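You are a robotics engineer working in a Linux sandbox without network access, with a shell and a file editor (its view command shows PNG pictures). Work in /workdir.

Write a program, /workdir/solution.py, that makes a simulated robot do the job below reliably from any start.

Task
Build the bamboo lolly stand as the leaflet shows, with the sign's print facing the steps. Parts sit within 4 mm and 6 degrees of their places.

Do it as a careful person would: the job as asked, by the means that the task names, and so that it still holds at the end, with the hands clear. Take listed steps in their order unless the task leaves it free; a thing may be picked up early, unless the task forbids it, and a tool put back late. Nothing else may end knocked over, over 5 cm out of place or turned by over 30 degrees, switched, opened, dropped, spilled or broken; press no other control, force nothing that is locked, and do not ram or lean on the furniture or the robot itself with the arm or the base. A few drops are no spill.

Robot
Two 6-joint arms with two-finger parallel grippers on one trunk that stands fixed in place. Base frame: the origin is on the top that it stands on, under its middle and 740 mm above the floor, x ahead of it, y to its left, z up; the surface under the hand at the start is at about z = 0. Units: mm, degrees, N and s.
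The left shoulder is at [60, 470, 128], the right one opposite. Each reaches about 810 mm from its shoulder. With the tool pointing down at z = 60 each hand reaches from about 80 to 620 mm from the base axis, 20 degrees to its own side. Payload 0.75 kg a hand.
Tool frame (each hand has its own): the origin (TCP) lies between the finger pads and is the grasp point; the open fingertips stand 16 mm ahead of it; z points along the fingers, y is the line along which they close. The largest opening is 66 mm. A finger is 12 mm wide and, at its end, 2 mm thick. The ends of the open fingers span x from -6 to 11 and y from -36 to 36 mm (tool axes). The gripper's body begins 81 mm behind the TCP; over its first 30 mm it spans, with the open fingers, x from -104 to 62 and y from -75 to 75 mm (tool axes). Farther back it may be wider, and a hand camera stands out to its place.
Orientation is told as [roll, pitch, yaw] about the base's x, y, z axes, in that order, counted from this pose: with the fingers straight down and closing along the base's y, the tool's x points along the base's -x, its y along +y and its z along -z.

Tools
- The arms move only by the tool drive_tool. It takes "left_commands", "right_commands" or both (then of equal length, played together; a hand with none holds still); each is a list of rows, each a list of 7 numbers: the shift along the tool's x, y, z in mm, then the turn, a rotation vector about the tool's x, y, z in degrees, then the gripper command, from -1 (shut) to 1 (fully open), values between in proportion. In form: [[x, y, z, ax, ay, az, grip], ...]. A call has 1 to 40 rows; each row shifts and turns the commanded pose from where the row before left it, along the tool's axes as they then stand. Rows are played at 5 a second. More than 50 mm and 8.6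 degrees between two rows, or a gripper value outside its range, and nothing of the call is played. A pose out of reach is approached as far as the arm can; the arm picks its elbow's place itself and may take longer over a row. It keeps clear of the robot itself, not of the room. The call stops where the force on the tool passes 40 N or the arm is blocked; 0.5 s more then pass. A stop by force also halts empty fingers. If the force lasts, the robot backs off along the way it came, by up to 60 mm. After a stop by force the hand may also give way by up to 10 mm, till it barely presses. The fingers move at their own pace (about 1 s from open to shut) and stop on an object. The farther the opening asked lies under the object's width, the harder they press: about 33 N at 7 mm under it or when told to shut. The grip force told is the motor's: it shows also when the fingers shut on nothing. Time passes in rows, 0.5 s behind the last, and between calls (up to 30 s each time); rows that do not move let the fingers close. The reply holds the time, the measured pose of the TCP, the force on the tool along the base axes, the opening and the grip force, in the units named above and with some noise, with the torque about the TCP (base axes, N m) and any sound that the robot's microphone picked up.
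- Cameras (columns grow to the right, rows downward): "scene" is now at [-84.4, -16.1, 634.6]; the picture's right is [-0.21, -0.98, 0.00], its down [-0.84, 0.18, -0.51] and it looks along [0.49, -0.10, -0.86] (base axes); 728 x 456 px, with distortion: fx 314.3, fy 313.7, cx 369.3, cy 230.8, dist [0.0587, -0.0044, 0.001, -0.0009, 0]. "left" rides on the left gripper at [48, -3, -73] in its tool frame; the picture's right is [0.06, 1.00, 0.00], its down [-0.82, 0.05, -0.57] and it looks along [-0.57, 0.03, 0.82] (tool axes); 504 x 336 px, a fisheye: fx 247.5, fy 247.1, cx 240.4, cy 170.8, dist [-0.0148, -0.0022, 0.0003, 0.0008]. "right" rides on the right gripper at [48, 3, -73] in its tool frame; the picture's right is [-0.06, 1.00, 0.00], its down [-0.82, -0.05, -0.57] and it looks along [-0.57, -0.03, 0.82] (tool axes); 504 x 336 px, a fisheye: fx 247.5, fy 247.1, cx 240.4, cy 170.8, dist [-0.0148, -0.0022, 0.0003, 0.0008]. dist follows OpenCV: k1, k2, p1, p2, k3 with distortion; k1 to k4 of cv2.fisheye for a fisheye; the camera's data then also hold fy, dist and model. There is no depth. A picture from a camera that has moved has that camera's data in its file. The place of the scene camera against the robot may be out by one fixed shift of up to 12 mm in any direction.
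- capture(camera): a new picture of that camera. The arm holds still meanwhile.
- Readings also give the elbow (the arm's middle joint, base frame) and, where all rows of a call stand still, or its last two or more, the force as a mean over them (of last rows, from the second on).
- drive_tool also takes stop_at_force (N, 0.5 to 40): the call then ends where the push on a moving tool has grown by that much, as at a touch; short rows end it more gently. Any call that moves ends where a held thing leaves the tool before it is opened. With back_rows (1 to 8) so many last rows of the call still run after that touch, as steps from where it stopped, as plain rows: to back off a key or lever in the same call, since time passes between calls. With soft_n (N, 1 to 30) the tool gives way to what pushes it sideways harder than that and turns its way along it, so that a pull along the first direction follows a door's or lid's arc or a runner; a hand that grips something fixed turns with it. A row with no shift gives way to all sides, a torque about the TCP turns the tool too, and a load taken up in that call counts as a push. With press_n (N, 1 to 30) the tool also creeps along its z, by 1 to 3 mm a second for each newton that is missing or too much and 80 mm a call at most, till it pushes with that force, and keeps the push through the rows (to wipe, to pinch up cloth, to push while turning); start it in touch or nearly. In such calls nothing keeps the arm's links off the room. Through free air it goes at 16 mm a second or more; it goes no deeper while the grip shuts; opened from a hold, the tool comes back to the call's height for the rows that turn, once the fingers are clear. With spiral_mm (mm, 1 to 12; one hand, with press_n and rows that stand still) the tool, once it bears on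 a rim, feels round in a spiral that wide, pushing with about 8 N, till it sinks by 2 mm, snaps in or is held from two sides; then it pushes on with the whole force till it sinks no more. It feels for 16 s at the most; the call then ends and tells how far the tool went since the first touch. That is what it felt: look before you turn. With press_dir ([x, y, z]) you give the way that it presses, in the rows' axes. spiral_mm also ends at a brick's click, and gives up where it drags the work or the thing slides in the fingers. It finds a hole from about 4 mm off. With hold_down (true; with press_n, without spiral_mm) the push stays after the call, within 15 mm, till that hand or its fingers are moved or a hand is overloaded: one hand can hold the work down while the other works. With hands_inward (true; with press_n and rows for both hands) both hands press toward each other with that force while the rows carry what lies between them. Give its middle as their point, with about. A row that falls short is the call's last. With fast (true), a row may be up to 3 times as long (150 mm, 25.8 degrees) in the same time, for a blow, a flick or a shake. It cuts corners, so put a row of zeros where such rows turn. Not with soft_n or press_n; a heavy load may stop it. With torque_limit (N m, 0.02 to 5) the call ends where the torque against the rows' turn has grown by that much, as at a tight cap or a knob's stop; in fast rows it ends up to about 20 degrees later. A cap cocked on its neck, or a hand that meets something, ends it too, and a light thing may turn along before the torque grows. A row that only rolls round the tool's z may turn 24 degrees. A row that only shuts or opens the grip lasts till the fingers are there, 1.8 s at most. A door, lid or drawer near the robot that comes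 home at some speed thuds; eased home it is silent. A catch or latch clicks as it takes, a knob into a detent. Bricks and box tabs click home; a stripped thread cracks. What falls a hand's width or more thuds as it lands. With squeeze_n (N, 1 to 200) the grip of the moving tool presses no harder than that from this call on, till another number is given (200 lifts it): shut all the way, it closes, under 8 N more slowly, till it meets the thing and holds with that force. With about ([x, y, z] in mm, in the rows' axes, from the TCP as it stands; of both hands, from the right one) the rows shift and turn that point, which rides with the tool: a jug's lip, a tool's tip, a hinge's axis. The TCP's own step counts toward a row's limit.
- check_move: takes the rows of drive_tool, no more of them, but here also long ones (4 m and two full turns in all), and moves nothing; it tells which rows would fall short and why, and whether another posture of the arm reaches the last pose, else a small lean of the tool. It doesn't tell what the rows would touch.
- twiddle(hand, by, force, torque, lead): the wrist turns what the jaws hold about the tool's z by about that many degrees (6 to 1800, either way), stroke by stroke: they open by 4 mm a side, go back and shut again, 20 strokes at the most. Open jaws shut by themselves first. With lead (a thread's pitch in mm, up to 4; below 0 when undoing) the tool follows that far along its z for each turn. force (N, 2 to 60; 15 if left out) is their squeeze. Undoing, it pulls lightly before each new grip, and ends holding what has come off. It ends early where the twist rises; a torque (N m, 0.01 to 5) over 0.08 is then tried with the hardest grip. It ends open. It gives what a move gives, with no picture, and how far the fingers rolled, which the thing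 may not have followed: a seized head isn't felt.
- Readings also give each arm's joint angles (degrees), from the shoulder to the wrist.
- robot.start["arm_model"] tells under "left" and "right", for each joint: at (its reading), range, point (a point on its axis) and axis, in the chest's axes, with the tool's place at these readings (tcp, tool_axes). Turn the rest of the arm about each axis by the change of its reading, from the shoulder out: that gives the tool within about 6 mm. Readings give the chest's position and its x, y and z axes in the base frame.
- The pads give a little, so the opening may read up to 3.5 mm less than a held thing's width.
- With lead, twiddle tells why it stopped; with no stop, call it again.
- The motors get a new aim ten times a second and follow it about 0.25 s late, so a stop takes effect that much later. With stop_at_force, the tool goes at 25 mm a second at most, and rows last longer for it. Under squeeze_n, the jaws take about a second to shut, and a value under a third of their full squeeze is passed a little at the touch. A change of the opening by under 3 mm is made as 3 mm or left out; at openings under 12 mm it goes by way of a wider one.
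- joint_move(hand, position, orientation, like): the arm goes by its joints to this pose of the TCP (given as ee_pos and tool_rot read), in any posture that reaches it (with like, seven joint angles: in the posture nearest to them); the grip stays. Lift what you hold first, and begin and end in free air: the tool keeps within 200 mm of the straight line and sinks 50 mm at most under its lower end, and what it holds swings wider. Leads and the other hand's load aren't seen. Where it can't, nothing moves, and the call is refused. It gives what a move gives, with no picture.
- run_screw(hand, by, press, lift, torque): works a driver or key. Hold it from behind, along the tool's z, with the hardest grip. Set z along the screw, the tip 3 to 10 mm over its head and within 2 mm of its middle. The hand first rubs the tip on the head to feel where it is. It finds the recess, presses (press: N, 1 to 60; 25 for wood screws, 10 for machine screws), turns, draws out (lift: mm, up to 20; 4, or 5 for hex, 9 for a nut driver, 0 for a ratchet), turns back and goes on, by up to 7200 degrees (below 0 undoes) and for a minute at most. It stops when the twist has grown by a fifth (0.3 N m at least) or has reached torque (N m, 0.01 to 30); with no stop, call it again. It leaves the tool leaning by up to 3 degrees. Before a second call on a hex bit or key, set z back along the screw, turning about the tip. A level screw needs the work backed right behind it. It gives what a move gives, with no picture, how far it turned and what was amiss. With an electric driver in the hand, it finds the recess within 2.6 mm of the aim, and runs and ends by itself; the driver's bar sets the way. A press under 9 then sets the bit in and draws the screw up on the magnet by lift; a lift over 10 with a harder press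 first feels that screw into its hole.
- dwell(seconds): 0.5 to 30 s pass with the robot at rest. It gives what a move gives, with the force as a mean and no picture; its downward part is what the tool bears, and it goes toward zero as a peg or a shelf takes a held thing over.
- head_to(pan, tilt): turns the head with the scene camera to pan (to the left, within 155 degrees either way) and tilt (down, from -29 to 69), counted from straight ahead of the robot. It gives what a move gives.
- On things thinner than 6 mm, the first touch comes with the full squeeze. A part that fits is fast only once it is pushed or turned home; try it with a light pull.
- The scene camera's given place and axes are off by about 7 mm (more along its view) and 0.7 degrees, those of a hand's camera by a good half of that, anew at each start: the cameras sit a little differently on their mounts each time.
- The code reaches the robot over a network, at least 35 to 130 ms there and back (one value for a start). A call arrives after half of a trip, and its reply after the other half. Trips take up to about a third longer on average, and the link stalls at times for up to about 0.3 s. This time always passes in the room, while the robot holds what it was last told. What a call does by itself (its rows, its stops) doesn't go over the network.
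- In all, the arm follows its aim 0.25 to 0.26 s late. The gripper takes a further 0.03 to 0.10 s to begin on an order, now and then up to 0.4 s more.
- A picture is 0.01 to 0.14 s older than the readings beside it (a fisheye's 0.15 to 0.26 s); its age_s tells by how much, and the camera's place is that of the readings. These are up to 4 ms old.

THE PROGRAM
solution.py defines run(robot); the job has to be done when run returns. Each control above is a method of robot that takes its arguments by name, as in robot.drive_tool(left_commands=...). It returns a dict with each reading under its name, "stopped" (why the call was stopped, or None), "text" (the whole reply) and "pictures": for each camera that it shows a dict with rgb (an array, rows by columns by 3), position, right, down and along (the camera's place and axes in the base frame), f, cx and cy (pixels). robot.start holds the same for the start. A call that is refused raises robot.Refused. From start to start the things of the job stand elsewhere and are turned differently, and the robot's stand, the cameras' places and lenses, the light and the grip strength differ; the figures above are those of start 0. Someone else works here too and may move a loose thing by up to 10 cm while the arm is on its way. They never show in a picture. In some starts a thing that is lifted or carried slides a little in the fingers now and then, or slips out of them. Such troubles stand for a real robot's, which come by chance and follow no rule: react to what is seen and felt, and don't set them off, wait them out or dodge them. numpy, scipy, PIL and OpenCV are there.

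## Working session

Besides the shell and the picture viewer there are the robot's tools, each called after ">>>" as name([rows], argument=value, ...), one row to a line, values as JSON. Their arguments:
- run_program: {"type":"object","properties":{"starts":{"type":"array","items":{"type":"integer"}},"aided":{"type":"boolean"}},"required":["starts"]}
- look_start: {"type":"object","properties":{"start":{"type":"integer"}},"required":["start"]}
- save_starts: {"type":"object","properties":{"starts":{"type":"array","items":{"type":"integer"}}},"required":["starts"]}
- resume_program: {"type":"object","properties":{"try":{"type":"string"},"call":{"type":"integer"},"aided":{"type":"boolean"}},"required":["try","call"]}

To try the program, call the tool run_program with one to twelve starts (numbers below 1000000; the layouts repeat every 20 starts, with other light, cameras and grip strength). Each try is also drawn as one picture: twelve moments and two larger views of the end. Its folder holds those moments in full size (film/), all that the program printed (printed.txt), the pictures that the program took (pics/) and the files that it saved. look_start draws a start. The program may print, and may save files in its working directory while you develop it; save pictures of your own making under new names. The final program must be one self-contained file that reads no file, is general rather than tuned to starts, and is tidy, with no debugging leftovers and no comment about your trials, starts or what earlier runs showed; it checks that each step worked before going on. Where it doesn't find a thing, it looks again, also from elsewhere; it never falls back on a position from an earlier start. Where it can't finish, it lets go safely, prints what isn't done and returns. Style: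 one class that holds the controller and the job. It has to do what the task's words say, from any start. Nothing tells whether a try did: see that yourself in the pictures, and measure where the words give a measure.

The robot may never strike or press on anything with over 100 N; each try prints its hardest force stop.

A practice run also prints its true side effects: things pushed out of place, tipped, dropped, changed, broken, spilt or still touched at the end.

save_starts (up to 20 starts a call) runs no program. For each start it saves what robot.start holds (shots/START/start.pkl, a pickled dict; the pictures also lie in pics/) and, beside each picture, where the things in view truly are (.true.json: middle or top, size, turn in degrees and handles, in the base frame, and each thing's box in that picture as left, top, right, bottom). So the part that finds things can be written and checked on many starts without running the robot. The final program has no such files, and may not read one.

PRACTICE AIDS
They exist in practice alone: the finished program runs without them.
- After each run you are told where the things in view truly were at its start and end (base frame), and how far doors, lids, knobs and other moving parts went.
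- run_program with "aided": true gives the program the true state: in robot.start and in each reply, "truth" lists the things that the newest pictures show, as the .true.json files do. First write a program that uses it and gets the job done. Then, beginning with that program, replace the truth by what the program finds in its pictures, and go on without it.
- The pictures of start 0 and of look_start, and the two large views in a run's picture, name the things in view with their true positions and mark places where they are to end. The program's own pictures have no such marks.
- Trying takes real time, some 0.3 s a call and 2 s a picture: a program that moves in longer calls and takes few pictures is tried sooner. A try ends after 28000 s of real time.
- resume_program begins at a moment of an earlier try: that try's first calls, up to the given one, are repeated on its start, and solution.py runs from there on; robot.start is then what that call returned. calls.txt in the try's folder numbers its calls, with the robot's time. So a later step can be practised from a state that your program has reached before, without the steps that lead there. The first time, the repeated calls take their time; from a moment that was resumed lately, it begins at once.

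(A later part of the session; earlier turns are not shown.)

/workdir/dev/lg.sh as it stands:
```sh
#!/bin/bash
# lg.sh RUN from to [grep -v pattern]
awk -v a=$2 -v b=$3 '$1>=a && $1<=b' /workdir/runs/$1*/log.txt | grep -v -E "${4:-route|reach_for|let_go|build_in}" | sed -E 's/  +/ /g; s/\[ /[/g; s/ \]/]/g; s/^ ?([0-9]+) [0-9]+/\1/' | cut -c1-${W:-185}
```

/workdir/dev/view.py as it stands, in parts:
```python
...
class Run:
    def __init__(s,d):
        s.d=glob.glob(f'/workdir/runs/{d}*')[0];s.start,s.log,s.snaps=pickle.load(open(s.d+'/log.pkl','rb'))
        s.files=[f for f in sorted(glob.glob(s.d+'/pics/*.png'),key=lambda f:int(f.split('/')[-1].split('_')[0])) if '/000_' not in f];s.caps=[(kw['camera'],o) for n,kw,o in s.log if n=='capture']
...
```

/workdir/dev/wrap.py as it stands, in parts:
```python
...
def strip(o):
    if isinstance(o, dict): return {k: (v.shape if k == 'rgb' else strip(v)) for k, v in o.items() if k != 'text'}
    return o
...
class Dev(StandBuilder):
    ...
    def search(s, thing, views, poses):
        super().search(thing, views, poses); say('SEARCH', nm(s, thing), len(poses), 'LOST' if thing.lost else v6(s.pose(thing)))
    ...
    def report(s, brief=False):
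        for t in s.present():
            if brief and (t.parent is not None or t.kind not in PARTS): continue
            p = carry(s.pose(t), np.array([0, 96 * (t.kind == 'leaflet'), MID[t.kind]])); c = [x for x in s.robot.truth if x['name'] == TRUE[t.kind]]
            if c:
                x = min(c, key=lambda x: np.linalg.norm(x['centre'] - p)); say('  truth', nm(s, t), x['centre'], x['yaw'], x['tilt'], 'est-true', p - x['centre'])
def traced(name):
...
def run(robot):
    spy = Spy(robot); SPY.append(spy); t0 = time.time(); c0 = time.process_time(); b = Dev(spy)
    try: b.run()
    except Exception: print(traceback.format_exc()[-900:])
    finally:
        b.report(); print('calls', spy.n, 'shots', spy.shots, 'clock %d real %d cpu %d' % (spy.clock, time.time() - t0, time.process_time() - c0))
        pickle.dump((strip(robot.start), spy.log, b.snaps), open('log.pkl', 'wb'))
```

>>> run_program(starts=[1,2,4,5,6,7,8,9,10,11,13,14], aided=true)

```text
start 1: the program ran to its end; ended at 713 s after 436 calls; force stops 0; side effects: none; picture: runs/014_start1/film.png
truly, at the start (base frame, mm): lolly stand base middle [277.0, 56.0, 12.0], turned 88.0 degrees; stepped side middle [268.0, 433.0, 57.0], turned -104.0 degrees; bamboo pole middle [371.0, 407.0, 80.0], turned -104.0 degrees; stepped side middle [244.0, 336.0, 57.0], turned -104.0 degrees; bamboo pole middle [347.0, 310.0, 80.0], turned -104.0 degrees; slotted rail middle [212.0, -230.0, 23.0], turned -89.0 degrees; slotted rail middle [274.0, -229.0, 23.0], turned -89.0 degrees; slotted rail middle [336.0, -229.0, 23.0], turned -89.0 degrees; price sign middle [395.0, -228.0, 48.0], turned -89.0 degrees; rail board middle [300.0, -229.0, 12.0], turned -89.0 degrees; pole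 board middle [290.0, 376.0, 8.0], turned -104.0 degrees; lolly stand leaflet middle [549.0, 42.0, 133.0], turned -91.0 degrees
truly, at the end (base frame, mm): lolly stand base middle [277.0, 56.0, 12.0], turned 88.0 degrees; stepped side middle [299.0, 141.0, 60.0], turned 88.0 degrees; bamboo pole middle [217.0, 159.0, 83.0], turned -135.0 degrees; stepped side middle [292.0, -29.0, 60.0], turned 88.0 degrees; bamboo pole middle [209.0, -41.0, 83.0], turned -131.0 degrees; slotted rail middle [334.0, 54.0, 53.0], turned -92.0 degrees; slotted rail middle [259.0, 58.0, 103.0], turned -93.0 degrees; price sign middle [213.0, 59.0, 182.0], turned 87.0 degrees; pole board middle [289.0, 376.0, 8.0], turned -104.0 degrees; rail board middle [301.0, -229.0, 12.0], turned -89.0 degrees
The stand is built.
calls 436 shots 208 clock 712 real 969 cpu 108

start 2: the program ran to its end; ended at 17 s after 13 calls; force stops 0; side effects: none; picture: runs/014_start2/film.png
truly, at the start (base frame, mm): lolly stand base middle [325.0, -49.0, 12.0], turned -85.0 degrees; stepped side middle [260.0, 307.0, 57.0], turned -91.0 degrees; bamboo pole middle [367.0, 305.0, 80.0], turned -91.0 degrees; stepped side middle [258.0, 207.0, 57.0], turned -91.0 degrees; bamboo pole middle [365.0, 205.0, 80.0], turned -91.0 degrees; slotted rail middle [213.0, -338.0, 23.0], turned -91.0 degrees; slotted rail middle [275.0, -340.0, 23.0], turned -91.0 degrees; slotted rail middle [337.0, -341.0, 23.0], turned -91.0 degrees; price sign middle [396.0, -342.0, 48.0], turned -91.0 degrees; rail board middle [301.0, -340.0, 12.0], turned -91.0 degrees; lolly stand leaflet middle [576.0, -80.0, 133.0], turned -92.0 degrees; pole board middle [294.0, 256.0, 8.0], turned -91.0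 degrees
truly, at the end (base frame, mm): lolly stand base middle [325.0, -49.0, 12.0], turned -85.0 degrees; stepped side middle [260.0, 307.0, 57.0], turned -91.0 degrees; bamboo pole middle [367.0, 305.0, 80.0], turned -91.0 degrees; stepped side middle [258.0, 207.0, 57.0], turned -91.0 degrees; bamboo pole middle [365.0, 205.0, 80.0], turned -91.0 degrees; slotted rail middle [213.0, -338.0, 23.0], turned -91.0 degrees; slotted rail middle [275.0, -340.0, 23.0], turned -91.0 degrees; slotted rail middle [337.0, -341.0, 23.0], turned -91.0 degrees; price sign middle [396.0, -342.0, 48.0], turned -91.0 degrees; rail board middle [301.0, -340.0, 12.0], turned -91.0 degrees; pole board middle [294.0, 256.0, 8.0], turned -91.0 degrees
(self.work):
       ~~~~~~~~~~~~^^^^^^^^^^^
  File "solution.py", line 1530, in attempt
    return action(*arguments)
  File "solution.py", line 1637, in f
    try: return getattr(StandBuilder, name)(s, *a, **k)
                ~~~~~~~~~~~~~~~~~~~~~~~~~~~^^^^^^^^^^^^
  File "solution.py", line 1541, in work
    self.build_in(part)
    ~~~~~~~~~~~~~^^^^^^
  File "solution.py", line 1501, in build_in
    first, second = self.plan(part)
                    ~~~~~~~~~^^^^^^
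  File "solution.py", line 1623, in plan
    f, g = super().plan(part); f and say('plan', nm(s, part), f.arm.name, gs(f.grasp.pose), '%.1f' % f.cost, g and gs(g.grasp.pose) + '%.1f' % g.cost); return f, g
                                                                                                                                               ^^^^^^
AttributeError: 'types.SimpleNamespace' object has no attribute 'cost'

calls 13 shots 5 clock 16 real 28 cpu 6

start 4: the program ran to its end; ended at 336 s after 226 calls; force stops 0; side effects: none; picture: runs/014_start4/film.png
truly, at the start (base frame, mm): lolly stand base middle [336.0, 81.0, 12.0], turned 17.0 degrees; stepped side middle [315.0, 429.0, 57.0], turned -93.0 degrees; bamboo pole middle [422.0, 423.0, 80.0], turned -93.0 degrees; stepped side middle [309.0, 329.0, 57.0], turned -93.0 degrees; bamboo pole middle [416.0, 323.0, 80.0], turned -93.0 degrees; slotted rail middle [276.0, -234.0, 23.0], turned -99.0 degrees; slotted rail middle [337.0, -244.0, 23.0], turned -99.0 degrees; slotted rail middle [399.0, -253.0, 23.0], turned -99.0 degrees; price sign middle [457.0, -262.0, 48.0], turned -99.0 degrees; rail board middle [363.0, -248.0, 12.0], turned -99.0 degrees; pole board middle [347.0, 377.0, 8.0], turned -93.0 degrees; lolly stand leaflet middle [627.0, 70.0, 133.0], turned -90.0 degrees
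truly, at the end (base frame, mm): lolly stand base middle [336.0, 81.0, 12.0], turned 17.0 degrees; stepped side middle [260.0, 38.0, 60.0], turned 17.0 degrees; bamboo pole middle [422.0, 423.0, 80.0], turned -93.0 degrees; stepped side middle [423.0, 88.0, 60.0], turned 17.0 degrees; bamboo pole middle [416.0, 323.0, 80.0], turned -93.0 degrees; slotted rail middle [353.0, 26.0, 53.0], turned 17.0 degrees; slotted rail middle [342.0, 63.0, 78.0], turned 17.0 degrees; slotted rail middle [399.0, -253.0, 23.0], turned -99.0 degrees; price sign middle [457.0, -262.0, 48.0], turned -99.0 degrees; lolly stand leaflet middle [627.0, 70.0, 133.0], turned -90.0 degrees; rail board middle [363.0, -248.0, 12.0], turned -99.0 degrees; pole board middle [347.0, 377.0, 8.0], turned -93.0 degrees
(self.work):
       ~~~~~~~~~~~~^^^^^^^^^^^
  File "solution.py", line 1530, in attempt
    return action(*arguments)
  File "solution.py", line 1637, in f
    try: return getattr(StandBuilder, name)(s, *a, **k)
                ~~~~~~~~~~~~~~~~~~~~~~~~~~~^^^^^^^^^^^^
  File "solution.py", line 1541, in work
    self.build_in(part)
    ~~~~~~~~~~~~~^^^^^^
  File "solution.py", line 1501, in build_in
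    first, second = self.plan(part)
                    ~~~~~~~~~^^^^^^
  File "solution.py", line 1623, in plan
    f, g = super().plan(part); f and say('plan', nm(s, part), f.arm.name, gs(f.grasp.pose), '%.1f' % f.cost, g and gs(g.grasp.pose) + '%.1f' % g.cost); return f, g
                                                                                                                                               ^^^^^^
AttributeError: 'types.SimpleNamespace' object has no attribute 'cost'

calls 226 shots 107 clock 335 real 444 cpu 51

start 5: the program ran to its end; ended at 17 s after 13 calls; force stops 0; side effects: none; picture: runs/014_start5/film.png
truly, at the start (base frame, mm): lolly stand base middle [361.0, -56.0, 12.0], turned 93.0 degrees; stepped side middle [310.0, 284.0, 57.0], turned -89.0 degrees; bamboo pole middle [417.0, 286.0, 80.0], turned -89.0 degrees; stepped side middle [312.0, 184.0, 57.0], turned -89.0 degrees; bamboo pole middle [419.0, 186.0, 80.0], turned -89.0 degrees; slotted rail middle [266.0, -336.0, 23.0], turned -91.0 degrees; slotted rail middle [328.0, -338.0, 23.0], turned -91.0 degrees; slotted rail middle [390.0, -339.0, 23.0], turned -91.0 degrees; price sign middle [449.0, -341.0, 48.0], turned -91.0 degrees; rail board middle [354.0, -339.0, 12.0], turned -91.0 degrees; pole board middle [346.0, 234.0, 8.0], turned -89.0 degrees; lolly stand leaflet middle [613.0, -45.0, 133.0], turned -86.0 degrees
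truly, at the end (base frame, mm): lolly stand base middle [361.0, -56.0, 12.0], turned 93.0 degrees; stepped side middle [310.0, 284.0, 57.0], turned -89.0 degrees; bamboo pole middle [417.0, 286.0, 80.0], turned -89.0 degrees; stepped side middle [312.0, 184.0, 57.0], turned -89.0 degrees; bamboo pole middle [419.0, 186.0, 80.0], turned -89.0 degrees; slotted rail middle [266.0, -336.0, 23.0], turned -91.0 degrees; slotted rail middle [328.0, -338.0, 23.0], turned -91.0 degrees; slotted rail middle [390.0, -339.0, 23.0], turned -91.0 degrees; price sign middle [449.0, -341.0, 48.0], turned -91.0 degrees; rail board middle [354.0, -339.0, 12.0], turned -91.0 degrees; pole board middle [346.0, 234.0, 8.0], turned -89.0 degrees
(self.work):
       ~~~~~~~~~~~~^^^^^^^^^^^
  File "solution.py", line 1530, in attempt
    return action(*arguments)
  File "solution.py", line 1637, in f
    try: return getattr(StandBuilder, name)(s, *a, **k)
                ~~~~~~~~~~~~~~~~~~~~~~~~~~~^^^^^^^^^^^^
  File "solution.py", line 1541, in work
    self.build_in(part)
    ~~~~~~~~~~~~~^^^^^^
  File "solution.py", line 1501, in build_in
    first, second = self.plan(part)
                    ~~~~~~~~~^^^^^^
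  File "solution.py", line 1623, in plan
    f, g = super().plan(part); f and say('plan', nm(s, part), f.arm.name, gs(f.grasp.pose), '%.1f' % f.cost, g and gs(g.grasp.pose) + '%.1f' % g.cost); return f, g
                                                                                                                                               ^^^^^^
AttributeError: 'types.SimpleNamespace' object has no attribute 'cost'

calls 13 shots 5 clock 16 real 25 cpu 5

start 6: the program ran to its end; ended at 694 s after 443 calls; force stops 0; side effects: none; picture: runs/014_start6/film.png
truly, at the start (base frame, mm): lolly stand base middle [336.0, 46.0, 12.0], turned -156.0 degrees; stepped side middle [297.0, 436.0, 57.0], turned -82.0 degrees; bamboo pole middle [403.0, 451.0, 80.0], turned -82.0 degrees; stepped side middle [312.0, 337.0, 57.0], turned -82.0 degrees; bamboo pole middle [418.0, 352.0, 80.0], turned -82.0 degrees; slotted rail middle [271.0, -267.0, 23.0], turned -88.0 degrees; slotted rail middle [333.0, -265.0, 23.0], turned -88.0 degrees; slotted rail middle [395.0, -262.0, 23.0], turned -88.0 degrees; price sign middle [454.0, -260.0, 48.0], turned -88.0 degrees; pole board middle [339.0, 391.0, 8.0], turned -82.0 degrees; rail board middle [359.0, -264.0, 12.0], turned -88.0 degrees; lolly stand leaflet middle [613.0, 67.0, 133.0], turned -88.0 degrees
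truly, at the end (base frame, mm): lolly stand base middle [336.0, 46.0, 12.0], turned -156.0 degrees; stepped side middle [251.0, 28.0, 60.0], turned -156.0 degrees; bamboo pole middle [271.0, -53.0, 83.0], turned -116.0 degrees; stepped side middle [406.0, 97.0, 60.0], turned -156.0 degrees; bamboo pole middle [453.0, 28.0, 83.0], turned -162.0 degrees; slotted rail middle [314.0, 97.0, 53.0], turned 24.0 degrees; slotted rail middle [329.0, 63.0, 78.0], turned 24.0 degrees; slotted rail middle [344.0, 28.0, 103.0], turned -156.0 degrees; price sign middle [361.0, -13.0, 182.0], turned -156.0 degrees; pole board middle [339.0, 391.0, 8.0], turned -82.0 degrees; rail board middle [359.0, -264.0, 12.0], turned -88.0 degrees
The stand is built.
calls 443 shots 211 clock 694 real 931 cpu 99

start 7: the program ran to its end; ended at 849 s after 605 calls; force stops 0; side effects: none; picture: runs/014_start7/film.png
truly, at the start (base frame, mm): lolly stand base middle [322.0, -91.0, 12.0], turned 176.0 degrees; stepped side middle [299.0, 291.0, 57.0], turned -84.0 degrees; bamboo pole middle [405.0, 302.0, 80.0], turned -84.0 degrees; stepped side middle [309.0, 192.0, 57.0], turned -84.0 degrees; bamboo pole middle [416.0, 203.0, 80.0], turned -84.0 degrees; slotted rail middle [274.0, -354.0, 23.0], turned -92.0 degrees; slotted rail middle [336.0, -356.0, 23.0], turned -92.0 degrees; slotted rail middle [398.0, -358.0, 23.0], turned -92.0 degrees; price sign middle [457.0, -360.0, 48.0], turned -92.0 degrees; rail board middle [362.0, -357.0, 12.0], turned -92.0 degrees; lolly stand leaflet middle [607.0, 30.0, 133.0], turned -87.0 degrees; pole board middle [339.0, 245.0, 8.0], turned -84.0 degrees
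truly, at the end (base frame, mm): lolly stand base middle [322.0, -91.0, 12.0], turned 176.0 degrees; stepped side middle [239.0, -66.0, 60.0], turned 176.0 degrees; bamboo pole middle [218.0, -148.0, 83.0], turned -45.0 degrees; stepped side middle [409.0, -78.0, 60.0], turned 176.0 degrees; bamboo pole middle [418.0, -162.0, 83.0], turned 151.0 degrees; slotted rail middle [326.0, -35.0, 53.0], turned 176.0 degrees; slotted rail middle [324.0, -72.0, 78.0], turned 176.0 degrees; slotted rail middle [322.0, -109.0, 103.0], turned 176.0 degrees; price sign middle [318.0, -154.0, 182.0], turned 176.0 degrees; rail board middle [362.0, -357.0, 12.0], turned -92.0 degrees; pole board middle [339.0, 245.0, 8.0], turned -84.0 degrees
Trouble: there is no free way for the left arm.
The stand is built.
calls 605 shots 297 clock 848 real 1196 cpu 131

start 8: the program ran to its end; ended at 697 s after 461 calls; force stops 0; side effects: none; picture: runs/014_start8/film.png
truly, at the start (base frame, mm): lolly stand base middle [311.0, 14.0, 12.0], turned -177.0 degrees; stepped side middle [249.0, 382.0, 57.0], turned -81.0 degrees; bamboo pole middle [355.0, 399.0, 80.0], turned -81.0 degrees; stepped side middle [265.0, 283.0, 57.0], turned -81.0 degrees; bamboo pole middle [371.0, 300.0, 80.0], turned -81.0 degrees; slotted rail middle [216.0, -295.0, 23.0], turned -88.0 degrees; slotted rail middle [278.0, -293.0, 23.0], turned -88.0 degrees; slotted rail middle [340.0, -290.0, 23.0], turned -88.0 degrees; price sign middle [399.0, -288.0, 48.0], turned -88.0 degrees; rail board middle [304.0, -292.0, 12.0], turned -88.0 degrees; pole board middle [292.0, 338.0, 8.0], turned -81.0 degrees; lolly stand leaflet middle [572.0, -13.0, 133.0], turned -88.0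 degrees
truly, at the end (base frame, mm): lolly stand base middle [311.0, 14.0, 12.0], turned -177.0 degrees; stepped side middle [225.0, 27.0, 60.0], turned -177.0 degrees; bamboo pole middle [215.0, -56.0, 83.0], turned -142.0 degrees; stepped side middle [395.0, 37.0, 60.0], turned -177.0 degrees; bamboo pole middle [414.0, -45.0, 83.0], turned -134.0 degrees; slotted rail middle [309.0, 70.0, 53.0], turned 3.0 degrees; slotted rail middle [311.0, 33.0, 78.0], turned 3.0 degrees; slotted rail middle [312.0, -6.0, 103.0], turned -177.0 degrees; price sign middle [315.0, -50.0, 182.0], turned -177.0 degrees; pole board middle [291.0, 338.0, 8.0], turned -81.0 degrees; rail board middle [303.0, -292.0, 12.0], turned -88.0 degrees
The stand is built.
calls 461 shots 220 clock 697 real 968 cpu 103

start 9: the program ran to its end; ended at 648 s after 441 calls; force stops 0; side effects: none; picture: runs/014_start9/film.png
truly, at the start (base frame, mm): lolly stand base middle [311.0, -4.0, 12.0], turned -93.0 degrees; stepped side middle [314.0, 353.0, 57.0], turned -91.0 degrees; bamboo pole middle [421.0, 351.0, 80.0], turned -91.0 degrees; stepped side middle [313.0, 253.0, 57.0], turned -91.0 degrees; bamboo pole middle [420.0, 251.0, 80.0], turned -91.0 degrees; slotted rail middle [269.0, -305.0, 23.0], turned -85.0 degrees; slotted rail middle [331.0, -299.0, 23.0], turned -85.0 degrees; slotted rail middle [393.0, -294.0, 23.0], turned -85.0 degrees; price sign middle [451.0, -288.0, 48.0], turned -85.0 degrees; rail board middle [357.0, -297.0, 12.0], turned -85.0 degrees; pole board middle [349.0, 302.0, 8.0], turned -91.0 degrees; lolly stand leaflet middle [597.0, -30.0, 133.0], turned -90.0 degrees
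truly, at the end (base frame, mm): lolly stand base middle [311.0, -4.0, 12.0], turned -93.0 degrees; stepped side middle [297.0, 82.0, 60.0], turned -93.0 degrees; bamboo pole middle [379.0, 92.0, 83.0], turned -91.0 degrees; stepped side middle [289.0, -88.0, 60.0], turned -93.0 degrees; bamboo pole middle [371.0, -107.0, 83.0], turned 132.0 degrees; slotted rail middle [256.0, -1.0, 53.0], turned -93.0 degrees; slotted rail middle [294.0, -3.0, 78.0], turned -93.0 degrees; slotted rail middle [332.0, -4.0, 103.0], turned -93.0 degrees; price sign middle [375.0, -7.0, 182.0], turned -92.0 degrees; pole board middle [349.0, 302.0, 8.0], turned -91.0 degrees; rail board middle [357.0, -297.0, 12.0], turned -85.0 degrees
The stand is built.
calls 441 shots 211 clock 648 real 878 cpu 97

start 10: the program ran to its end; ended at 727 s after 498 calls; force stops 0; side effects: none; picture: runs/014_start10/film.png
truly, at the start (base frame, mm): lolly stand base middle [287.0, 35.0, 12.0], turned -172.0 degrees; stepped side middle [266.0, 391.0, 57.0], turned -99.0 degrees; bamboo pole middle [372.0, 375.0, 80.0], turned -99.0 degrees; stepped side middle [251.0, 292.0, 57.0], turned -99.0 degrees; bamboo pole middle [356.0, 276.0, 80.0], turned -99.0 degrees; slotted rail middle [227.0, -277.0, 23.0], turned -101.0 degrees; slotted rail middle [288.0, -288.0, 23.0], turned -101.0 degrees; slotted rail middle [348.0, -300.0, 23.0], turned -101.0 degrees; price sign middle [406.0, -312.0, 48.0], turned -101.0 degrees; lolly stand leaflet middle [557.0, 102.0, 133.0], turned -95.0 degrees; pole board middle [293.0, 336.0, 8.0], turned -99.0 degrees; rail board middle [313.0, -293.0, 12.0], turned -101.0 degrees
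truly, at the end (base frame, mm): lolly stand base middle [288.0, 35.0, 12.0], turned -172.0 degrees; stepped side middle [201.0, 41.0, 60.0], turned -172.0 degrees; bamboo pole middle [198.0, -43.0, 83.0], turned -152.0 degrees; stepped side middle [369.0, 66.0, 60.0], turned -172.0 degrees; bamboo pole middle [396.0, -14.0, 83.0], turned -158.0 degrees; slotted rail middle [280.0, 91.0, 53.0], turned 9.0 degrees; slotted rail middle [285.0, 54.0, 78.0], turned 9.0 degrees; slotted rail middle [290.0, 16.0, 103.0], turned -171.0 degrees; price sign middle [297.0, -29.0, 182.0], turned -172.0 degrees; pole board middle [292.0, 337.0, 8.0], turned -99.0 degrees; rail board middle [313.0, -293.0, 12.0], turned -101.0 degrees
The stand is built.
calls 498 shots 241 clock 726 real 991 cpu 112

start 11: the program ran to its end; ended at 18 s after 13 calls; force stops 0; side effects: none; picture: runs/014_start11/film.png
truly, at the start (base frame, mm): lolly stand base middle [315.0, -104.0, 12.0], turned -82.0 degrees; stepped side middle [312.0, 272.0, 57.0], turned -90.0 degrees; bamboo pole middle [419.0, 272.0, 80.0], turned -90.0 degrees; stepped side middle [311.0, 172.0, 57.0], turned -90.0 degrees; bamboo pole middle [418.0, 172.0, 80.0], turned -90.0 degrees; slotted rail middle [271.0, -414.0, 23.0], turned -87.0 degrees; slotted rail middle [333.0, -411.0, 23.0], turned -87.0 degrees; slotted rail middle [395.0, -409.0, 23.0], turned -87.0 degrees; price sign middle [454.0, -406.0, 48.0], turned -87.0 degrees; pole board middle [347.0, 222.0, 8.0], turned -90.0 degrees; lolly stand leaflet middle [609.0, -71.0, 133.0], turned -90.0 degrees; rail board middle [359.0, -410.0, 12.0], turned -87.0 degrees
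truly, at the end (base frame, mm): lolly stand base middle [315.0, -104.0, 12.0], turned -82.0 degrees; stepped side middle [312.0, 272.0, 57.0], turned -90.0 degrees; bamboo pole middle [419.0, 272.0, 80.0], turned -90.0 degrees; stepped side middle [311.0, 172.0, 57.0], turned -90.0 degrees; bamboo pole middle [418.0, 172.0, 80.0], turned -90.0 degrees; slotted rail middle [271.0, -414.0, 23.0], turned -87.0 degrees; slotted rail middle [333.0, -411.0, 23.0], turned -87.0 degrees; slotted rail middle [395.0, -409.0, 23.0], turned -87.0 degrees; price sign middle [454.0, -406.0, 48.0], turned -87.0 degrees; rail board middle [359.0, -410.0, 12.0], turned -87.0 degrees; pole board middle [347.0, 222.0, 8.0], turned -90.0 degrees
(self.work):
       ~~~~~~~~~~~~^^^^^^^^^^^
  File "solution.py", line 1530, in attempt
    return action(*arguments)
  File "solution.py", line 1637, in f
    try: return getattr(StandBuilder, name)(s, *a, **k)
                ~~~~~~~~~~~~~~~~~~~~~~~~~~~^^^^^^^^^^^^
  File "solution.py", line 1541, in work
    self.build_in(part)
    ~~~~~~~~~~~~~^^^^^^
  File "solution.py", line 1501, in build_in
    first, second = self.plan(part)
                    ~~~~~~~~~^^^^^^
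  File "solution.py", line 1623, in plan
    f, g = super().plan(part); f and say('plan', nm(s, part), f.arm.name, gs(f.grasp.pose), '%.1f' % f.cost, g and gs(g.grasp.pose) + '%.1f' % g.cost); return f, g
                                                                                                                                               ^^^^^^
AttributeError: 'types.SimpleNamespace' object has no attribute 'cost'

calls 13 shots 5 clock 17 real 29 cpu 6

start 13: the program ran to its end; ended at 776 s after 520 calls; force stops 0; side effects: none; picture: runs/014_start13/film.png
truly, at the start (base frame, mm): lolly stand base middle [255.0, -73.0, 12.0], turned 162.0 degrees; stepped side middle [266.0, 256.0, 57.0], turned -90.0 degrees; bamboo pole middle [373.0, 255.0, 80.0], turned -90.0 degrees; stepped side middle [265.0, 156.0, 57.0], turned -90.0 degrees; bamboo pole middle [372.0, 155.0, 80.0], turned -90.0 degrees; slotted rail middle [217.0, -391.0, 23.0], turned -90.0 degrees; slotted rail middle [279.0, -392.0, 23.0], turned -90.0 degrees; slotted rail middle [341.0, -392.0, 23.0], turned -90.0 degrees; price sign middle [400.0, -393.0, 48.0], turned -90.0 degrees; lolly stand leaflet middle [558.0, -210.0, 133.0], turned -90.0 degrees; rail board middle [305.0, -392.0, 12.0], turned -90.0 degrees; pole board middle [300.0, 206.0, 8.0], turned -90.0 degrees
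truly, at the end (base frame, mm): lolly stand base middle [255.0, -73.0, 12.0], turned 162.0 degrees; stepped side middle [179.0, -30.0, 60.0], turned 162.0 degrees; bamboo pole middle [140.0, -104.0, 83.0], turned -101.0 degrees; stepped side middle [341.0, -82.0, 60.0], turned 162.0 degrees; bamboo pole middle [330.0, -165.0, 83.0], turned -68.0 degrees; slotted rail middle [271.0, -21.0, 53.0], turned 162.0 degrees; slotted rail middle [260.0, -57.0, 78.0], turned 162.0 degrees; slotted rail middle [249.0, -92.0, 103.0], turned 162.0 degrees; price sign middle [235.0, -134.0, 182.0], turned 162.0 degrees; rail board middle [304.0, -392.0, 12.0], turned -90.0 degrees; pole board middle [300.0, 207.0, 8.0], turned -91.0 degrees; lolly stand leaflet middle [558.0, -210.0, 133.0], turned -90.0 degrees
The stand is built.
calls 520 shots 253 clock 775 real 1059 cpu 122

start 14: the program ran to its end; ended at 644 s after 435 calls; force stops 0; side effects: none; picture: runs/014_start14/film.png
truly, at the start (base frame, mm): lolly stand base middle [245.0, -14.0, 12.0], turned -87.0 degrees; stepped side middle [263.0, 397.0, 57.0], turned -99.0 degrees; bamboo pole middle [368.0, 380.0, 80.0], turned -99.0 degrees; stepped side middle [246.0, 298.0, 57.0], turned -99.0 degrees; bamboo pole middle [352.0, 281.0, 80.0], turned -99.0 degrees; slotted rail middle [221.0, -335.0, 23.0], turned -92.0 degrees; slotted rail middle [283.0, -337.0, 23.0], turned -92.0 degrees; slotted rail middle [345.0, -339.0, 23.0], turned -92.0 degrees; price sign middle [404.0, -341.0, 48.0], turned -92.0 degrees; pole board middle [289.0, 342.0, 8.0], turned -99.0 degrees; lolly stand leaflet middle [549.0, 13.0, 133.0], turned -89.0 degrees; rail board middle [309.0, -338.0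, 12.0], turned -92.0 degrees
truly, at the end (base frame, mm): lolly stand base middle [245.0, -14.0, 12.0], turned -87.0 degrees; stepped side middle [223.0, 70.0, 60.0], turned -87.0 degrees; bamboo pole middle [304.0, 88.0, 83.0], turned -105.0 degrees; stepped side middle [230.0, -100.0, 60.0], turned -87.0 degrees; bamboo pole middle [313.0, -112.0, 83.0], turned 130.0 degrees; slotted rail middle [189.0, -16.0, 53.0], turned -87.0 degrees; slotted rail middle [227.0, -15.0, 78.0], turned -88.0 degrees; slotted rail middle [264.0, -13.0, 103.0], turned -88.0 degrees; price sign middle [308.0, -12.0, 182.0], turned -87.0 degrees; pole board middle [288.0, 343.0, 8.0], turned -100.0 degrees; rail board middle [310.0, -338.0, 12.0], turned -92.0 degrees
The stand is built.
calls 435 shots 208 clock 643 real 895 cpu 94
```

```bash
cd /workdir; sed -i "s/g and gs(g.grasp.pose) + '%.1f' % g.cost)/g and gs(g.grasp.pose))/; s/format_exc()\[-900:\]/format_exc()[-500:]/" dev/wrap.py
cat > dev/ev.py <<'E'
# ev.py RUNPREFIX : notable events
import sys,glob,re
for d in sorted(glob.glob('/workdir/runs/'+sys.argv[1]+'*'),key=lambda d:int(d.split('start')[1].split('_')[0])):
    L=open(d+'/log.txt').read().split('\n');out=[];part='';moves=0;ins=[]
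    for l in L:
        t=re.sub(r'\s+',' ',l).strip().replace('[ ','[').replace(' ]',']')
        if ' put_in ' in l: ins.append([t.split()[-1],0])
        if ins and ' miss ' in l and re.search(r'L\[.*R\[|R\[.*L\[',l): ins[-1][1]+=1
        if re.search('FOLLOW|XX|!!|hunt|set_down|DROP|MOVED',l) or ('SEARCH' in l and int(t.split()[0])>20): out.append(t[:150]);continue
        for m in re.finditer(r'(\w+)\[([-\d. ]+)\]',t.split('miss')[0]):
            v=m.group(2).split()
            if len(v)==6 and 'move' not in t and 'route' not in t and max(abs(float(x)) for x in (v[:5] if m.group(1)[:2]=='po' else v))>float(sys.argv[2] if sys.argv[2:] else 4): out.append(t.split()[0]+' '+m.group(0))
        if 'truth le' in l: le=t.split('est-true')[1]
    print('==',d.split('/')[-1],' '.join('%s:%d'%tuple(x) for x in ins),'le',le)
    for o in out: print('   ',o)
E
python3 dev/ev.py 014
```

```text
Traceback (most recent call last):
  File "/workdir/dev/ev.py", line 14, in <module>
    print('==',d.split('/')[-1],' '.join('%s:%d'%tuple(x) for x in ins),'le',le)
                                                                             ^^
NameError: name 'le' is not defined. Did you mean: 're'?
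```

```bash
cd /workdir; sed -i "s/out=\[\];part=''/out=[];le='';part=''/" dev/ev.py; python3 dev/ev.py 014; grep -h "SEARCH le" runs/014*/log.txt | cut -c1-90
```

```text
== 014_start1 si0:5 si1:4 ra2:4 ra3:4 ra4:4 po5:4 po6:5 si7:4 le 
== 014_start2  le 
    13 16 XX AttributeError 'types.SimpleNamespace' object has no attribute 'cost'
== 014_start4 si0:5 si1:4 ra2:4 ra3:5 le  [4.1 -4.6 -133.]
    39 si0[3.1 1.1 -4.5 0. 1.5 0.3]
    91 142 FOLLOW si1 0.59 -> [85.7 79.4] [0.2 -0.1 -1.1 1.8 -0.2 0.]
    226 335 XX AttributeError 'types.SimpleNamespace' object has no attribute 'cost'
== 014_start5  le 
    13 16 XX AttributeError 'types.SimpleNamespace' object has no attribute 'cost'
== 014_start6 si0:4 si1:4 ra2:4 ra3:4 ra4:5 po5:4 po6:6 si7:4 le 
    398 621 FOLLOW si7 0.54 -> [90.9 77.4] [-0.2 -2.5 -25.1 -0.7 -0.8 0.1]
    398 si7[-0.1 -1.9 -24.6 -0.5 -0.9 -0.2]
== 014_start7 si0:4 si1:22 ra2:4 ra3:4 ra4:4 po5:0 po5:16 po6:4 si7:4 le 
    39 ba[4.7 2.5 -0. 0. 0. -0.5]
    79 109 FOLLOW si1 0.35 -> [42.3 83.3] [4.8 -6.2 -7.7 2.8 0.6 -1.1]
    79 si1[4.8 -6.2 -7.7 2.8 0.6 -1.1]
    84 si1[-1.9 2.2 -9.7 0.5 0.9 0.9]
    89 si1[-3.4 -0.7 -6.1 -0.5 -1. 0.5]
    236 ra2[0.4 -0. -4.5 -0.6 -0.8 -0.3]
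    385 555 XX RuntimeError there is no free way for the left arm
== 014_start8 si0:7 si1:4 ra2:5 ra3:4 ra4:4 po5:6 po6:4 si7:4 le 
    360 542 FOLLOW po6 0.57 -> [63.5] [0. 0. 0. 0. 0. 0.]
    370 559 FOLLOW po6 0.55 -> [61.2] [0. 0. 0. 0. 0. 0.]
== 014_start9 si0:7 si1:4 ra2:4 ra3:4 ra4:4 po5:4 po6:4 si7:4 le 
    106 si1[0.6 -0. -5.5 -3.3 -1.4 -0.6]
    250 ra4[-0.9 -0.2 -5.4 0.1 -0.7 -0.6]
    350 516 FOLLOW po6 0.58 -> [60.1] [0. 0. 0. 0. 0. 0.]
    401 si7[-1. -1. -6.2 -0.6 1.2 -0.3]
== 014_start10 si0:4 si1:13 ra2:4 ra3:4 ra4:5 po5:4 po6:5 si7:6 le 
    381 553 FOLLOW po6 0.60 -> [63.3] [0. 0. 0. 0. 0. 0.]
== 014_start11  le 
    13 17 XX AttributeError 'types.SimpleNamespace' object has no attribute 'cost'
== 014_start13 si0:4 si1:4 ra2:6 ra3:5 ra4:7 po5:6 po6:7 si7:10 le  [22.5 -14.7 -133.]
    17 poB[-2.9 -4.5 0. 0. -0. 0.5]
    419 634 FOLLOW po6 0.56 -> [67.6 16.7] [0. 0. 0. 0. 0. 0.]
== 014_start14 si0:6 si1:4 ra2:4 ra3:4 ra4:4 po5:4 po6:4 si7:4 le 
    17 poB[-0.7 -4.8 -0. -0. -0. 0.3]
    93 si1[-0.8 -1.2 -4.4 -1.2 1.1 0.3]
    316 po5[4.8 -1.1 0. -0.5 -2. 1.1]
   9   14   SEARCH leE 5 [455.6  52.9  -0.   -0.   -0.  -90.7]
   9   14   SEARCH leE 5 [470.8 102.9   0.   -0.   -0.  -94.1]
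   9   15   SEARCH leE 2 [512.7 -89.6   0.    0.    0.  -89.5]
   9   15   SEARCH leE 5 [ 484.6 -222.8    0.    -0.    -0.   -91.1]
   9   14   SEARCH leE 5 [461.2   2.8  -0.    0.    0.  -89.3]
   9   15   SEARCH leE 5 [483.6 -76.1   0.   -0.   -0.  -91.1]
   9   14   SEARCH leE 1 [535.1  66.1   0.   -0.   -0.  -90.4]
   9   14   SEARCH leE 4 [521.3 -56.4   0.    0.    0.  -85.6]
   9   15   SEARCH leE 2 [523.1  56.6   0.    0.    0.  -88. ]
   9   15   SEARCH leE 2 [528.   12.1  -0.    0.    0.  -88.4]
   9   14   SEARCH leE 5 [497.5 -11.9   0.    0.    0.  -87.8]
   9   14   SEARCH leE 5 [502.6 -36.5   0.    0.    0.  -89.9]
```

```bash
cd /workdir; W=200 dev/lg.sh 014_start7 60 175 | grep -v "^.* move" | sed -E 's/ (raB|poB|si7|po5|po6|ra[234]):[0-9]+//g' | head -40; dev/lg.sh 014_start7 70 100 | grep move
```

```text
62 12.0R[ba:85 si0:89] 12.1L[ba:99 si0:97] 12.2S[ba:96 si0:78] si0[0.1 0.6 -0.2 0.3 0.5 -0.]
62 plan si1 left (0,8,52 l15-) 0.1 None
62 pick si1
67 13.0L[poB:95 si1:92] 13.1S[poB:99 si1:98]
71 14.0L[poB:98 si1:81] 14.1S[poB:98 si1:81]
74 15.0L[si1:78]
75 grip l 0 11.2
79 FOLLOW si1 0.35 -> [42.3 83.3] [4.8 -6.2 -7.7 2.8 0.6 -1.1]
79 16.0L[si1:41] 16.1S[si1:82] si1[4.8 -6.2 -7.7 2.8 0.6 -1.1]
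79 plan si1 left (-5,16,57 l12-) 0.0 None
79 put_in left si1
84 17.0L[ba:88 si1:34] 17.1S[ba:97 si1:88] si1[-1.9 2.2 -9.7 0.5 0.9 0.9] miss [1. -2.6 42.4 3.1 -2.7 44.] sd1.77
89 18.0R[ba:81 si1:85] 18.1L[ba:87 si1:52] 18.2S[ba:95 si1:85] si1[-3.4 -0.7 -6.1 -0.5 -1. 0.5] miss [4.1 -3.8 36.2 6.9 -4.1 37.2] sd0.49
96 19.0R[ba:92 si1:68] 19.1L[ba:99 si1:74] 19.2S[ba:96 si1:88] si1[0.1 0.1 -0.9 -0.4 -0.2 -0.1] miss [0.5 0.3 38.7 -0.5 0.4 39.1] sd0.50
101 20.0R[ba:94 si1:78] 20.1L[ba:98 si1:84] 20.2S[ba:95 si1:99] miss [-0. 0.5 21.8 -0.1 0.5 20.3] sd0.47
106 21.0R[ba:88 si1:80] 21.1L[ba:99 si1:73] 21.2S[ba:95 si1:93] miss [0.4 -0.6 13.8 0.9 -0.6 14.] sd0.82
112 22.0R[ba:95 si1:76] 22.1L[ba:99 si1:75] 22.2S[ba:97 si1:98] miss [-0.4 0. 33.4 -0. -0. 33.4] sd0.53
117 23.0R[ba:95 si1:82] 23.1L[ba:98 si1:75] 23.2S[ba:96 si1:98] miss [0.6 0.4 26.8 0.7 0.4 26.6] sd0.44
122 24.0R[ba:87 si1:86] 24.1L[ba:99 si1:73] 24.2S[ba:96 si1:98] miss [0.4 -0.9 14. 0.7 -1. 14.3] sd0.76
130 25.0R[ba:92 si1:80] 25.1L[ba:99 si1:77] 25.2S[ba:96 si1:94] si1[0.6 -0.3 0.5 0.1 -0.5 -0.3] miss [0. 0.7 34.4 -1. 0.8 34.4] sd0.49
135 26.0R[ba:90 si1:82] 26.1L[ba:99 si1:81] 26.2S[ba:96 si1:98] miss [0.3 0.3 24.1 1.2 0.2 24.1] sd0.41
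140 27.0R[ba:90 si1:70] 27.1L[ba:99 si1:67] 27.2S[ba:97 si1:99] miss [0.6 -1.6 14.3 1. -1.6 15.1] sd0.65
146 28.0R[ba:93 si1:79] 28.1L[ba:93 si1:79] 28.2S[ba:96 si1:98] si1[0.6 -0.4 0.4 -0.1 -0.4 -0.2] miss [0.6 -0.8 37.3 0.7 -0.8 37.8] sd0.49
151 29.0R[ba:90 si1:76] 29.1L[ba:99 si1:78] 29.2S[ba:95 si1:98] miss [1. -0.9 28.9 0.3 -0.8 29.2] sd0.43
156 30.0R[ba:90 si1:87] 30.1L[ba:99 si1:76] 30.2S[ba:95 si1:98] miss [0.1 -0.3 13.5 0.1 -0.3 14.1] sd0.61
164 31.0R[ba:86 si1:82] 31.1L[ba:99 si1:81] 31.2S[ba:96 si1:99] miss [-1.3 -1. 38.3 -0.9 -1.1 38.7] sd0.50
169 32.0R[ba:90 si1:76] 32.1L[ba:98 si1:85] 32.2S[ba:96 si1:94] miss [-0.8 -0.5 19.7 -2.1 -0.3 18.9] sd0.42
174 33.0R[ba:88 si1:88] 33.1L[ba:99 si1:80] 33.2S[ba:96 si1:94] miss [-0. -0.1 23. -0.3 -0.1 23.3] sd0.44
72 move l [6.3 -0.2 -23.4] err [-0.2 0.1 -0.5] [0.2 0.6 -0.3]
76 move l [0. 0. 45.] err [-0. -0.1 0.1] [1.1 -0.6 0.4]
90 move l [-6. 3.4 -2.9] err [-0. -0.2 0.4] [0.6 1.3 2.]
97 move l [0.3 -0.6 -13.9] err [0.3 0.3 0.1] [-0.4 0.3 -3.4]
```

```bash
cd /workdir; W=200 dev/lg.sh 014_start7 174 200 | sed -E 's/ (raB|poB|si7|po5|po6|ra[234]):[0-9]+//g' | head -14;  dev/lg.sh 014_start7 100 140 | grep move; cd dev; python3 view.py 014_start7 21.0:1:3 21.1:1:2.2 27.0:1:3 27.1:1:2.2 c=4
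```

```text
174 33.0R[ba:88 si1:88] 33.1L[ba:99 si1:80] 33.2S[ba:96 si1:94] miss [-0. -0.1 23. -0.3 -0.1 23.3] sd0.44
175 move l [0.4 -0.1 -15.2] err [-0.1 -0.3 0.1] [-0.1 -0.1 6.1]
179 34.0R[ba:88 si1:73] 34.1L[ba:98 si1:82] 34.2S[ba:96 si1:98] miss [0. -0.7 13.2 0.5 -0.8 14.1] sd0.73
180 move l [0. 0. 30.8] err [-0. -0.2 0.1] [0.5 -1.1 1.7]
181 move l [-0.4 1.2 -12.3] err [0.2 0.2 -0.3] [-1.3 0.1 -4.1]
185 35.0R[ba:88 si1:85] 35.1L[ba:99 si1:71] 35.2S[ba:95 si1:90] miss [-1.3 0.6 29.1 -0.8 0.5 28.7] sd0.51
186 move l [1.1 -0.3 -3.8] err [0.3 0.1 0.4] [-0.7 0.3 -1.3]
190 36.0R[ba:88 si1:77] 36.1L[ba:98 si1:82] 36.2S[ba:96 si1:94] miss [-0.4 0.4 23.9 -1.6 0.6 23.5] sd0.48
191 move l [0.7 -0.2 -1.6] err [-0.2 -0.1 0.1] [0.8 0.1 1.9]
195 37.0R[ba:89 si1:82] 37.1L[ba:99 si1:79] 37.2S[ba:96 si1:99] miss [1.5 0.1 24.3 1.1 0.1 24.6] sd0.42
196 move l [-1.1 -0.3 -5.] err [0.1 0.4 -0.] [0.5 0.9 -2.9]
200 38.0R[ba:85 si1:80] 38.1L[ba:99 si1:83] 38.2S[ba:96 si1:99] miss [0.3 1.2 17. 0.4 1.2 16.5] sd0.48
102 move l [-0.1 0.3 -12.8] err [-0. -0.1 0.] [0.1 -0.5 5.6]
107 move l [0. 0. 30.2] err [-0. -0.2 0.1] [0.3 -0.4 0.5]
108 move l [-0.4 0.9 -10.6] err [-0. 0. -0.4] [0.1 -0. 0.5]
113 move l [0. 0. -8.4] err [-0.1 -0.1 -0.2] [0.5 0.4 1.5]
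118 move l [-0.7 -0.3 -18.7] err [-0. -0.3 0.1] [0.7 -0.4 6.5]
123 move l [0. 0. 30.] err [-0. -0.1 0.1] [0.2 -0.1 -2.6]
124 move l [-0.6 0.8 -7.6] err [0.2 0.2 0.4] [-0.7 0.9 -1.5]
131 move l [0.2 -0.7 -9.4] err [-0.1 -0. -0.4] [0.8 0.4 -1.3]
136 move l [-0.7 -0.3 -16.1] err [-0.2 -0.4 0.1] [0.8 -0.9 7.3]
21.0 b:88 pb:95 rb:98 s:86 s:80 r:80 r:73 r:70 p:-- p:-- s:-- F:0.98
21.1 b:99 pb:-- rb:-- s:-- s:73 r:-- r:-- r:-- p:-- p:-- s:--
27.0 b:90 pb:96 rb:99 s:-- s:70 r:99 r:-- r:-- p:99 p:98 s:-- F:0.97
27.1 b:98 pb:-- rb:-- s:-- s:68 r:-- r:-- r:-- p:-- p:-- s:--
```

View /workdir/dev/m1.png

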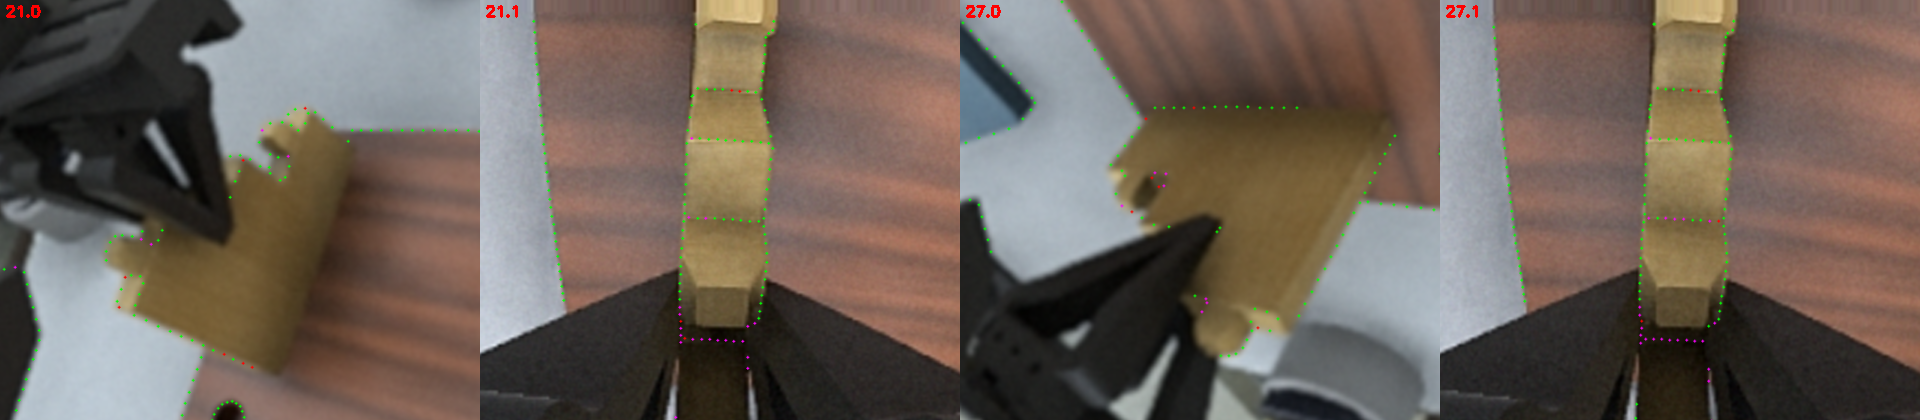

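```bash
cd /workdir; W=200 dev/lg.sh 014_start7 200 215 | sed -E 's/ (raB|poB|si7|po5|po6|ra[234]):[0-9]+//g' | head -9; grep -n "^ 385" -B3 runs/014_start7/log.txt | cut -c1-160;  W=200 dev/lg.sh 014_start7 386 480 | sed -E 's/ (raB|poB|si7|si0|si1|ra[234]):[0-9]+//g' | grep -v move | cut -c1-150
```

```text
200 38.0R[ba:85 si1:80] 38.1L[ba:99 si1:83] 38.2S[ba:96 si1:99] miss [0.3 1.2 17. 0.4 1.2 16.5] sd0.48
201 move l [-0.4 -0.9 -8.7] err [-0. -0.2 -0.2] [0.7 -0.2 1.2]
202 move l [-0.7 0.2 -14.2] err [-0.1 -0.4 -0.3] [0.7 -0.2 4.5]
206 39.0R[ba:83 si1:83] 39.1L[ba:98 si1:75] 39.2S[ba:96 si1:99] miss [0.1 -0.6 -0.7 0.8 -0.7 -0.6] sd0.67
207 grip l 36 35.9
208 move l [1.2 12.2 53.6] err [-0.3 -0.8 -0.2] [0.1 -1.3 5.]
212 40.0R[ba:84 si1:88] 40.1L[ba:99 si1:91] 40.2S[ba:96 si1:65] si1[-0. 0.2 0.3 -0. 0.6 0.1]
212 plan ra2 right (1,0,9 l0+) 0.0 None
212 pick ra2
208- 380  550    73.0L[po5:91]
209- 381  552    grip l 0 15.9
210- 382  554    move l [ 0.  0. 45.] err [ 0.3 -0.  -0.1] [-0.1  1.1 -0.3]
211: 385  555    74.0L[po5:90] 74.1S[] po5[-0.4  0.7 -0.   0.3  0.1  0.2]
212: 385  555   plan po5 left (0,0,132 l59-) 0.0 None
213: 385  555   put_in left po5
214: 385  555    XX RuntimeError there is no free way for the left arm
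215: 385  555  withdraw left
216: 385  555  withdraw right
217: 385  555  work
395 77.0S[] 77.1L[] 77.2R[]
395 surveyed 11111000
395 plan po5 left (0,0,132 l60-) 0.0 None
395 put_in left po5
399 78.0L[po5:93] 78.1S[ba:94 po5:94] miss [-0.6 1.6 49.3] sd0.74
404 79.0R[ba:93 po5:65] 79.1L[po5:92] 79.2S[ba:93 po5:98] miss [-0.5 2.5 46.6] sd0.39
410 80.0R[ba:85 po5:89] 80.1L[po5:89] 80.2S[ba:93 po5:91] po5[-0.5 0. -0.1 0.1 0.4 -0.3] miss [-0. 1. 38.9] sd0.33
415 81.0R[ba:88 po5:74] 81.1L[po5:89] 81.2S[ba:93 po5:88] miss [-0.7 -0.2 26.5] sd0.30
420 82.0R[ba:78 po5:75] 82.1L[po5:82] 82.2S[ba:92 po5:82] po5[1.3 -1. 0.1 -0.6 -0.8 0.3] miss [-2.4 -0.5 15.9] sd0.38
426 83.0R[ba:81 po5:80] 83.1L[po5:91] 83.2S[ba:93 po5:93] miss [0.6 0.6 38.4] sd0.34
431 84.0R[ba:81 po5:69] 84.1L[po5:86] 84.2S[ba:91 po5:81] po5[0. 0.1 0.1 -0.1 -0.2 0.5] miss [-2.6 1.6 18.8] sd0.33
436 85.0R[ba:82 po5:75] 85.1L[po5:88] 85.2S[ba:94 po5:74] miss [-0.2 1.4 24.] sd0.30
441 86.0R[ba:81 po5:64] 86.1L[po5:81] 86.2S[ba:95 po5:99] miss [-1.2 -0.6 16.8] sd0.32
446 87.0R[ba:75 po5:69] 87.1L[po5:86] 87.2S[ba:96 po5:98] po5[1.4 -1.1 0. -0.5 -0.7 0.4] miss [-1.1 -1.5 16.] sd0.37
453 88.0R[ba:78 po5:87] 88.1L[po5:95] 88.2S[ba:94 po5:93] miss [0.4 -0.1 38.9] sd0.33
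458 89.0R[ba:77 po5:78] 89.1L[po5:80] 89.2S[ba:93 po5:99] miss [-0.8 0.1 21.1] sd0.32
463 90.0R[ba:73 po5:65] 90.1L[po5:78] 90.2S[ba:93] po5[0.1 -0.2 0.7 -0.2 -0.3 0.9] miss [0.2 -0.6 9.7] sd0.40
469 91.0R[ba:77 po5:84] 91.1L[po5:91] 91.2S[ba:93 po5:94] miss [-1. 1.2 30.5] sd0.33
474 92.0R[ba:78 po5:86] 92.1L[po5:88] 92.2S[ba:93 po5:88] miss [1.4 -1.8 28.5] sd0.35
479 93.0R[ba:80 po5:71] 93.1L[po5:91] 93.2S[ba:93 po5:98] miss [-0.3 0.1 22.1] sd0.31
```

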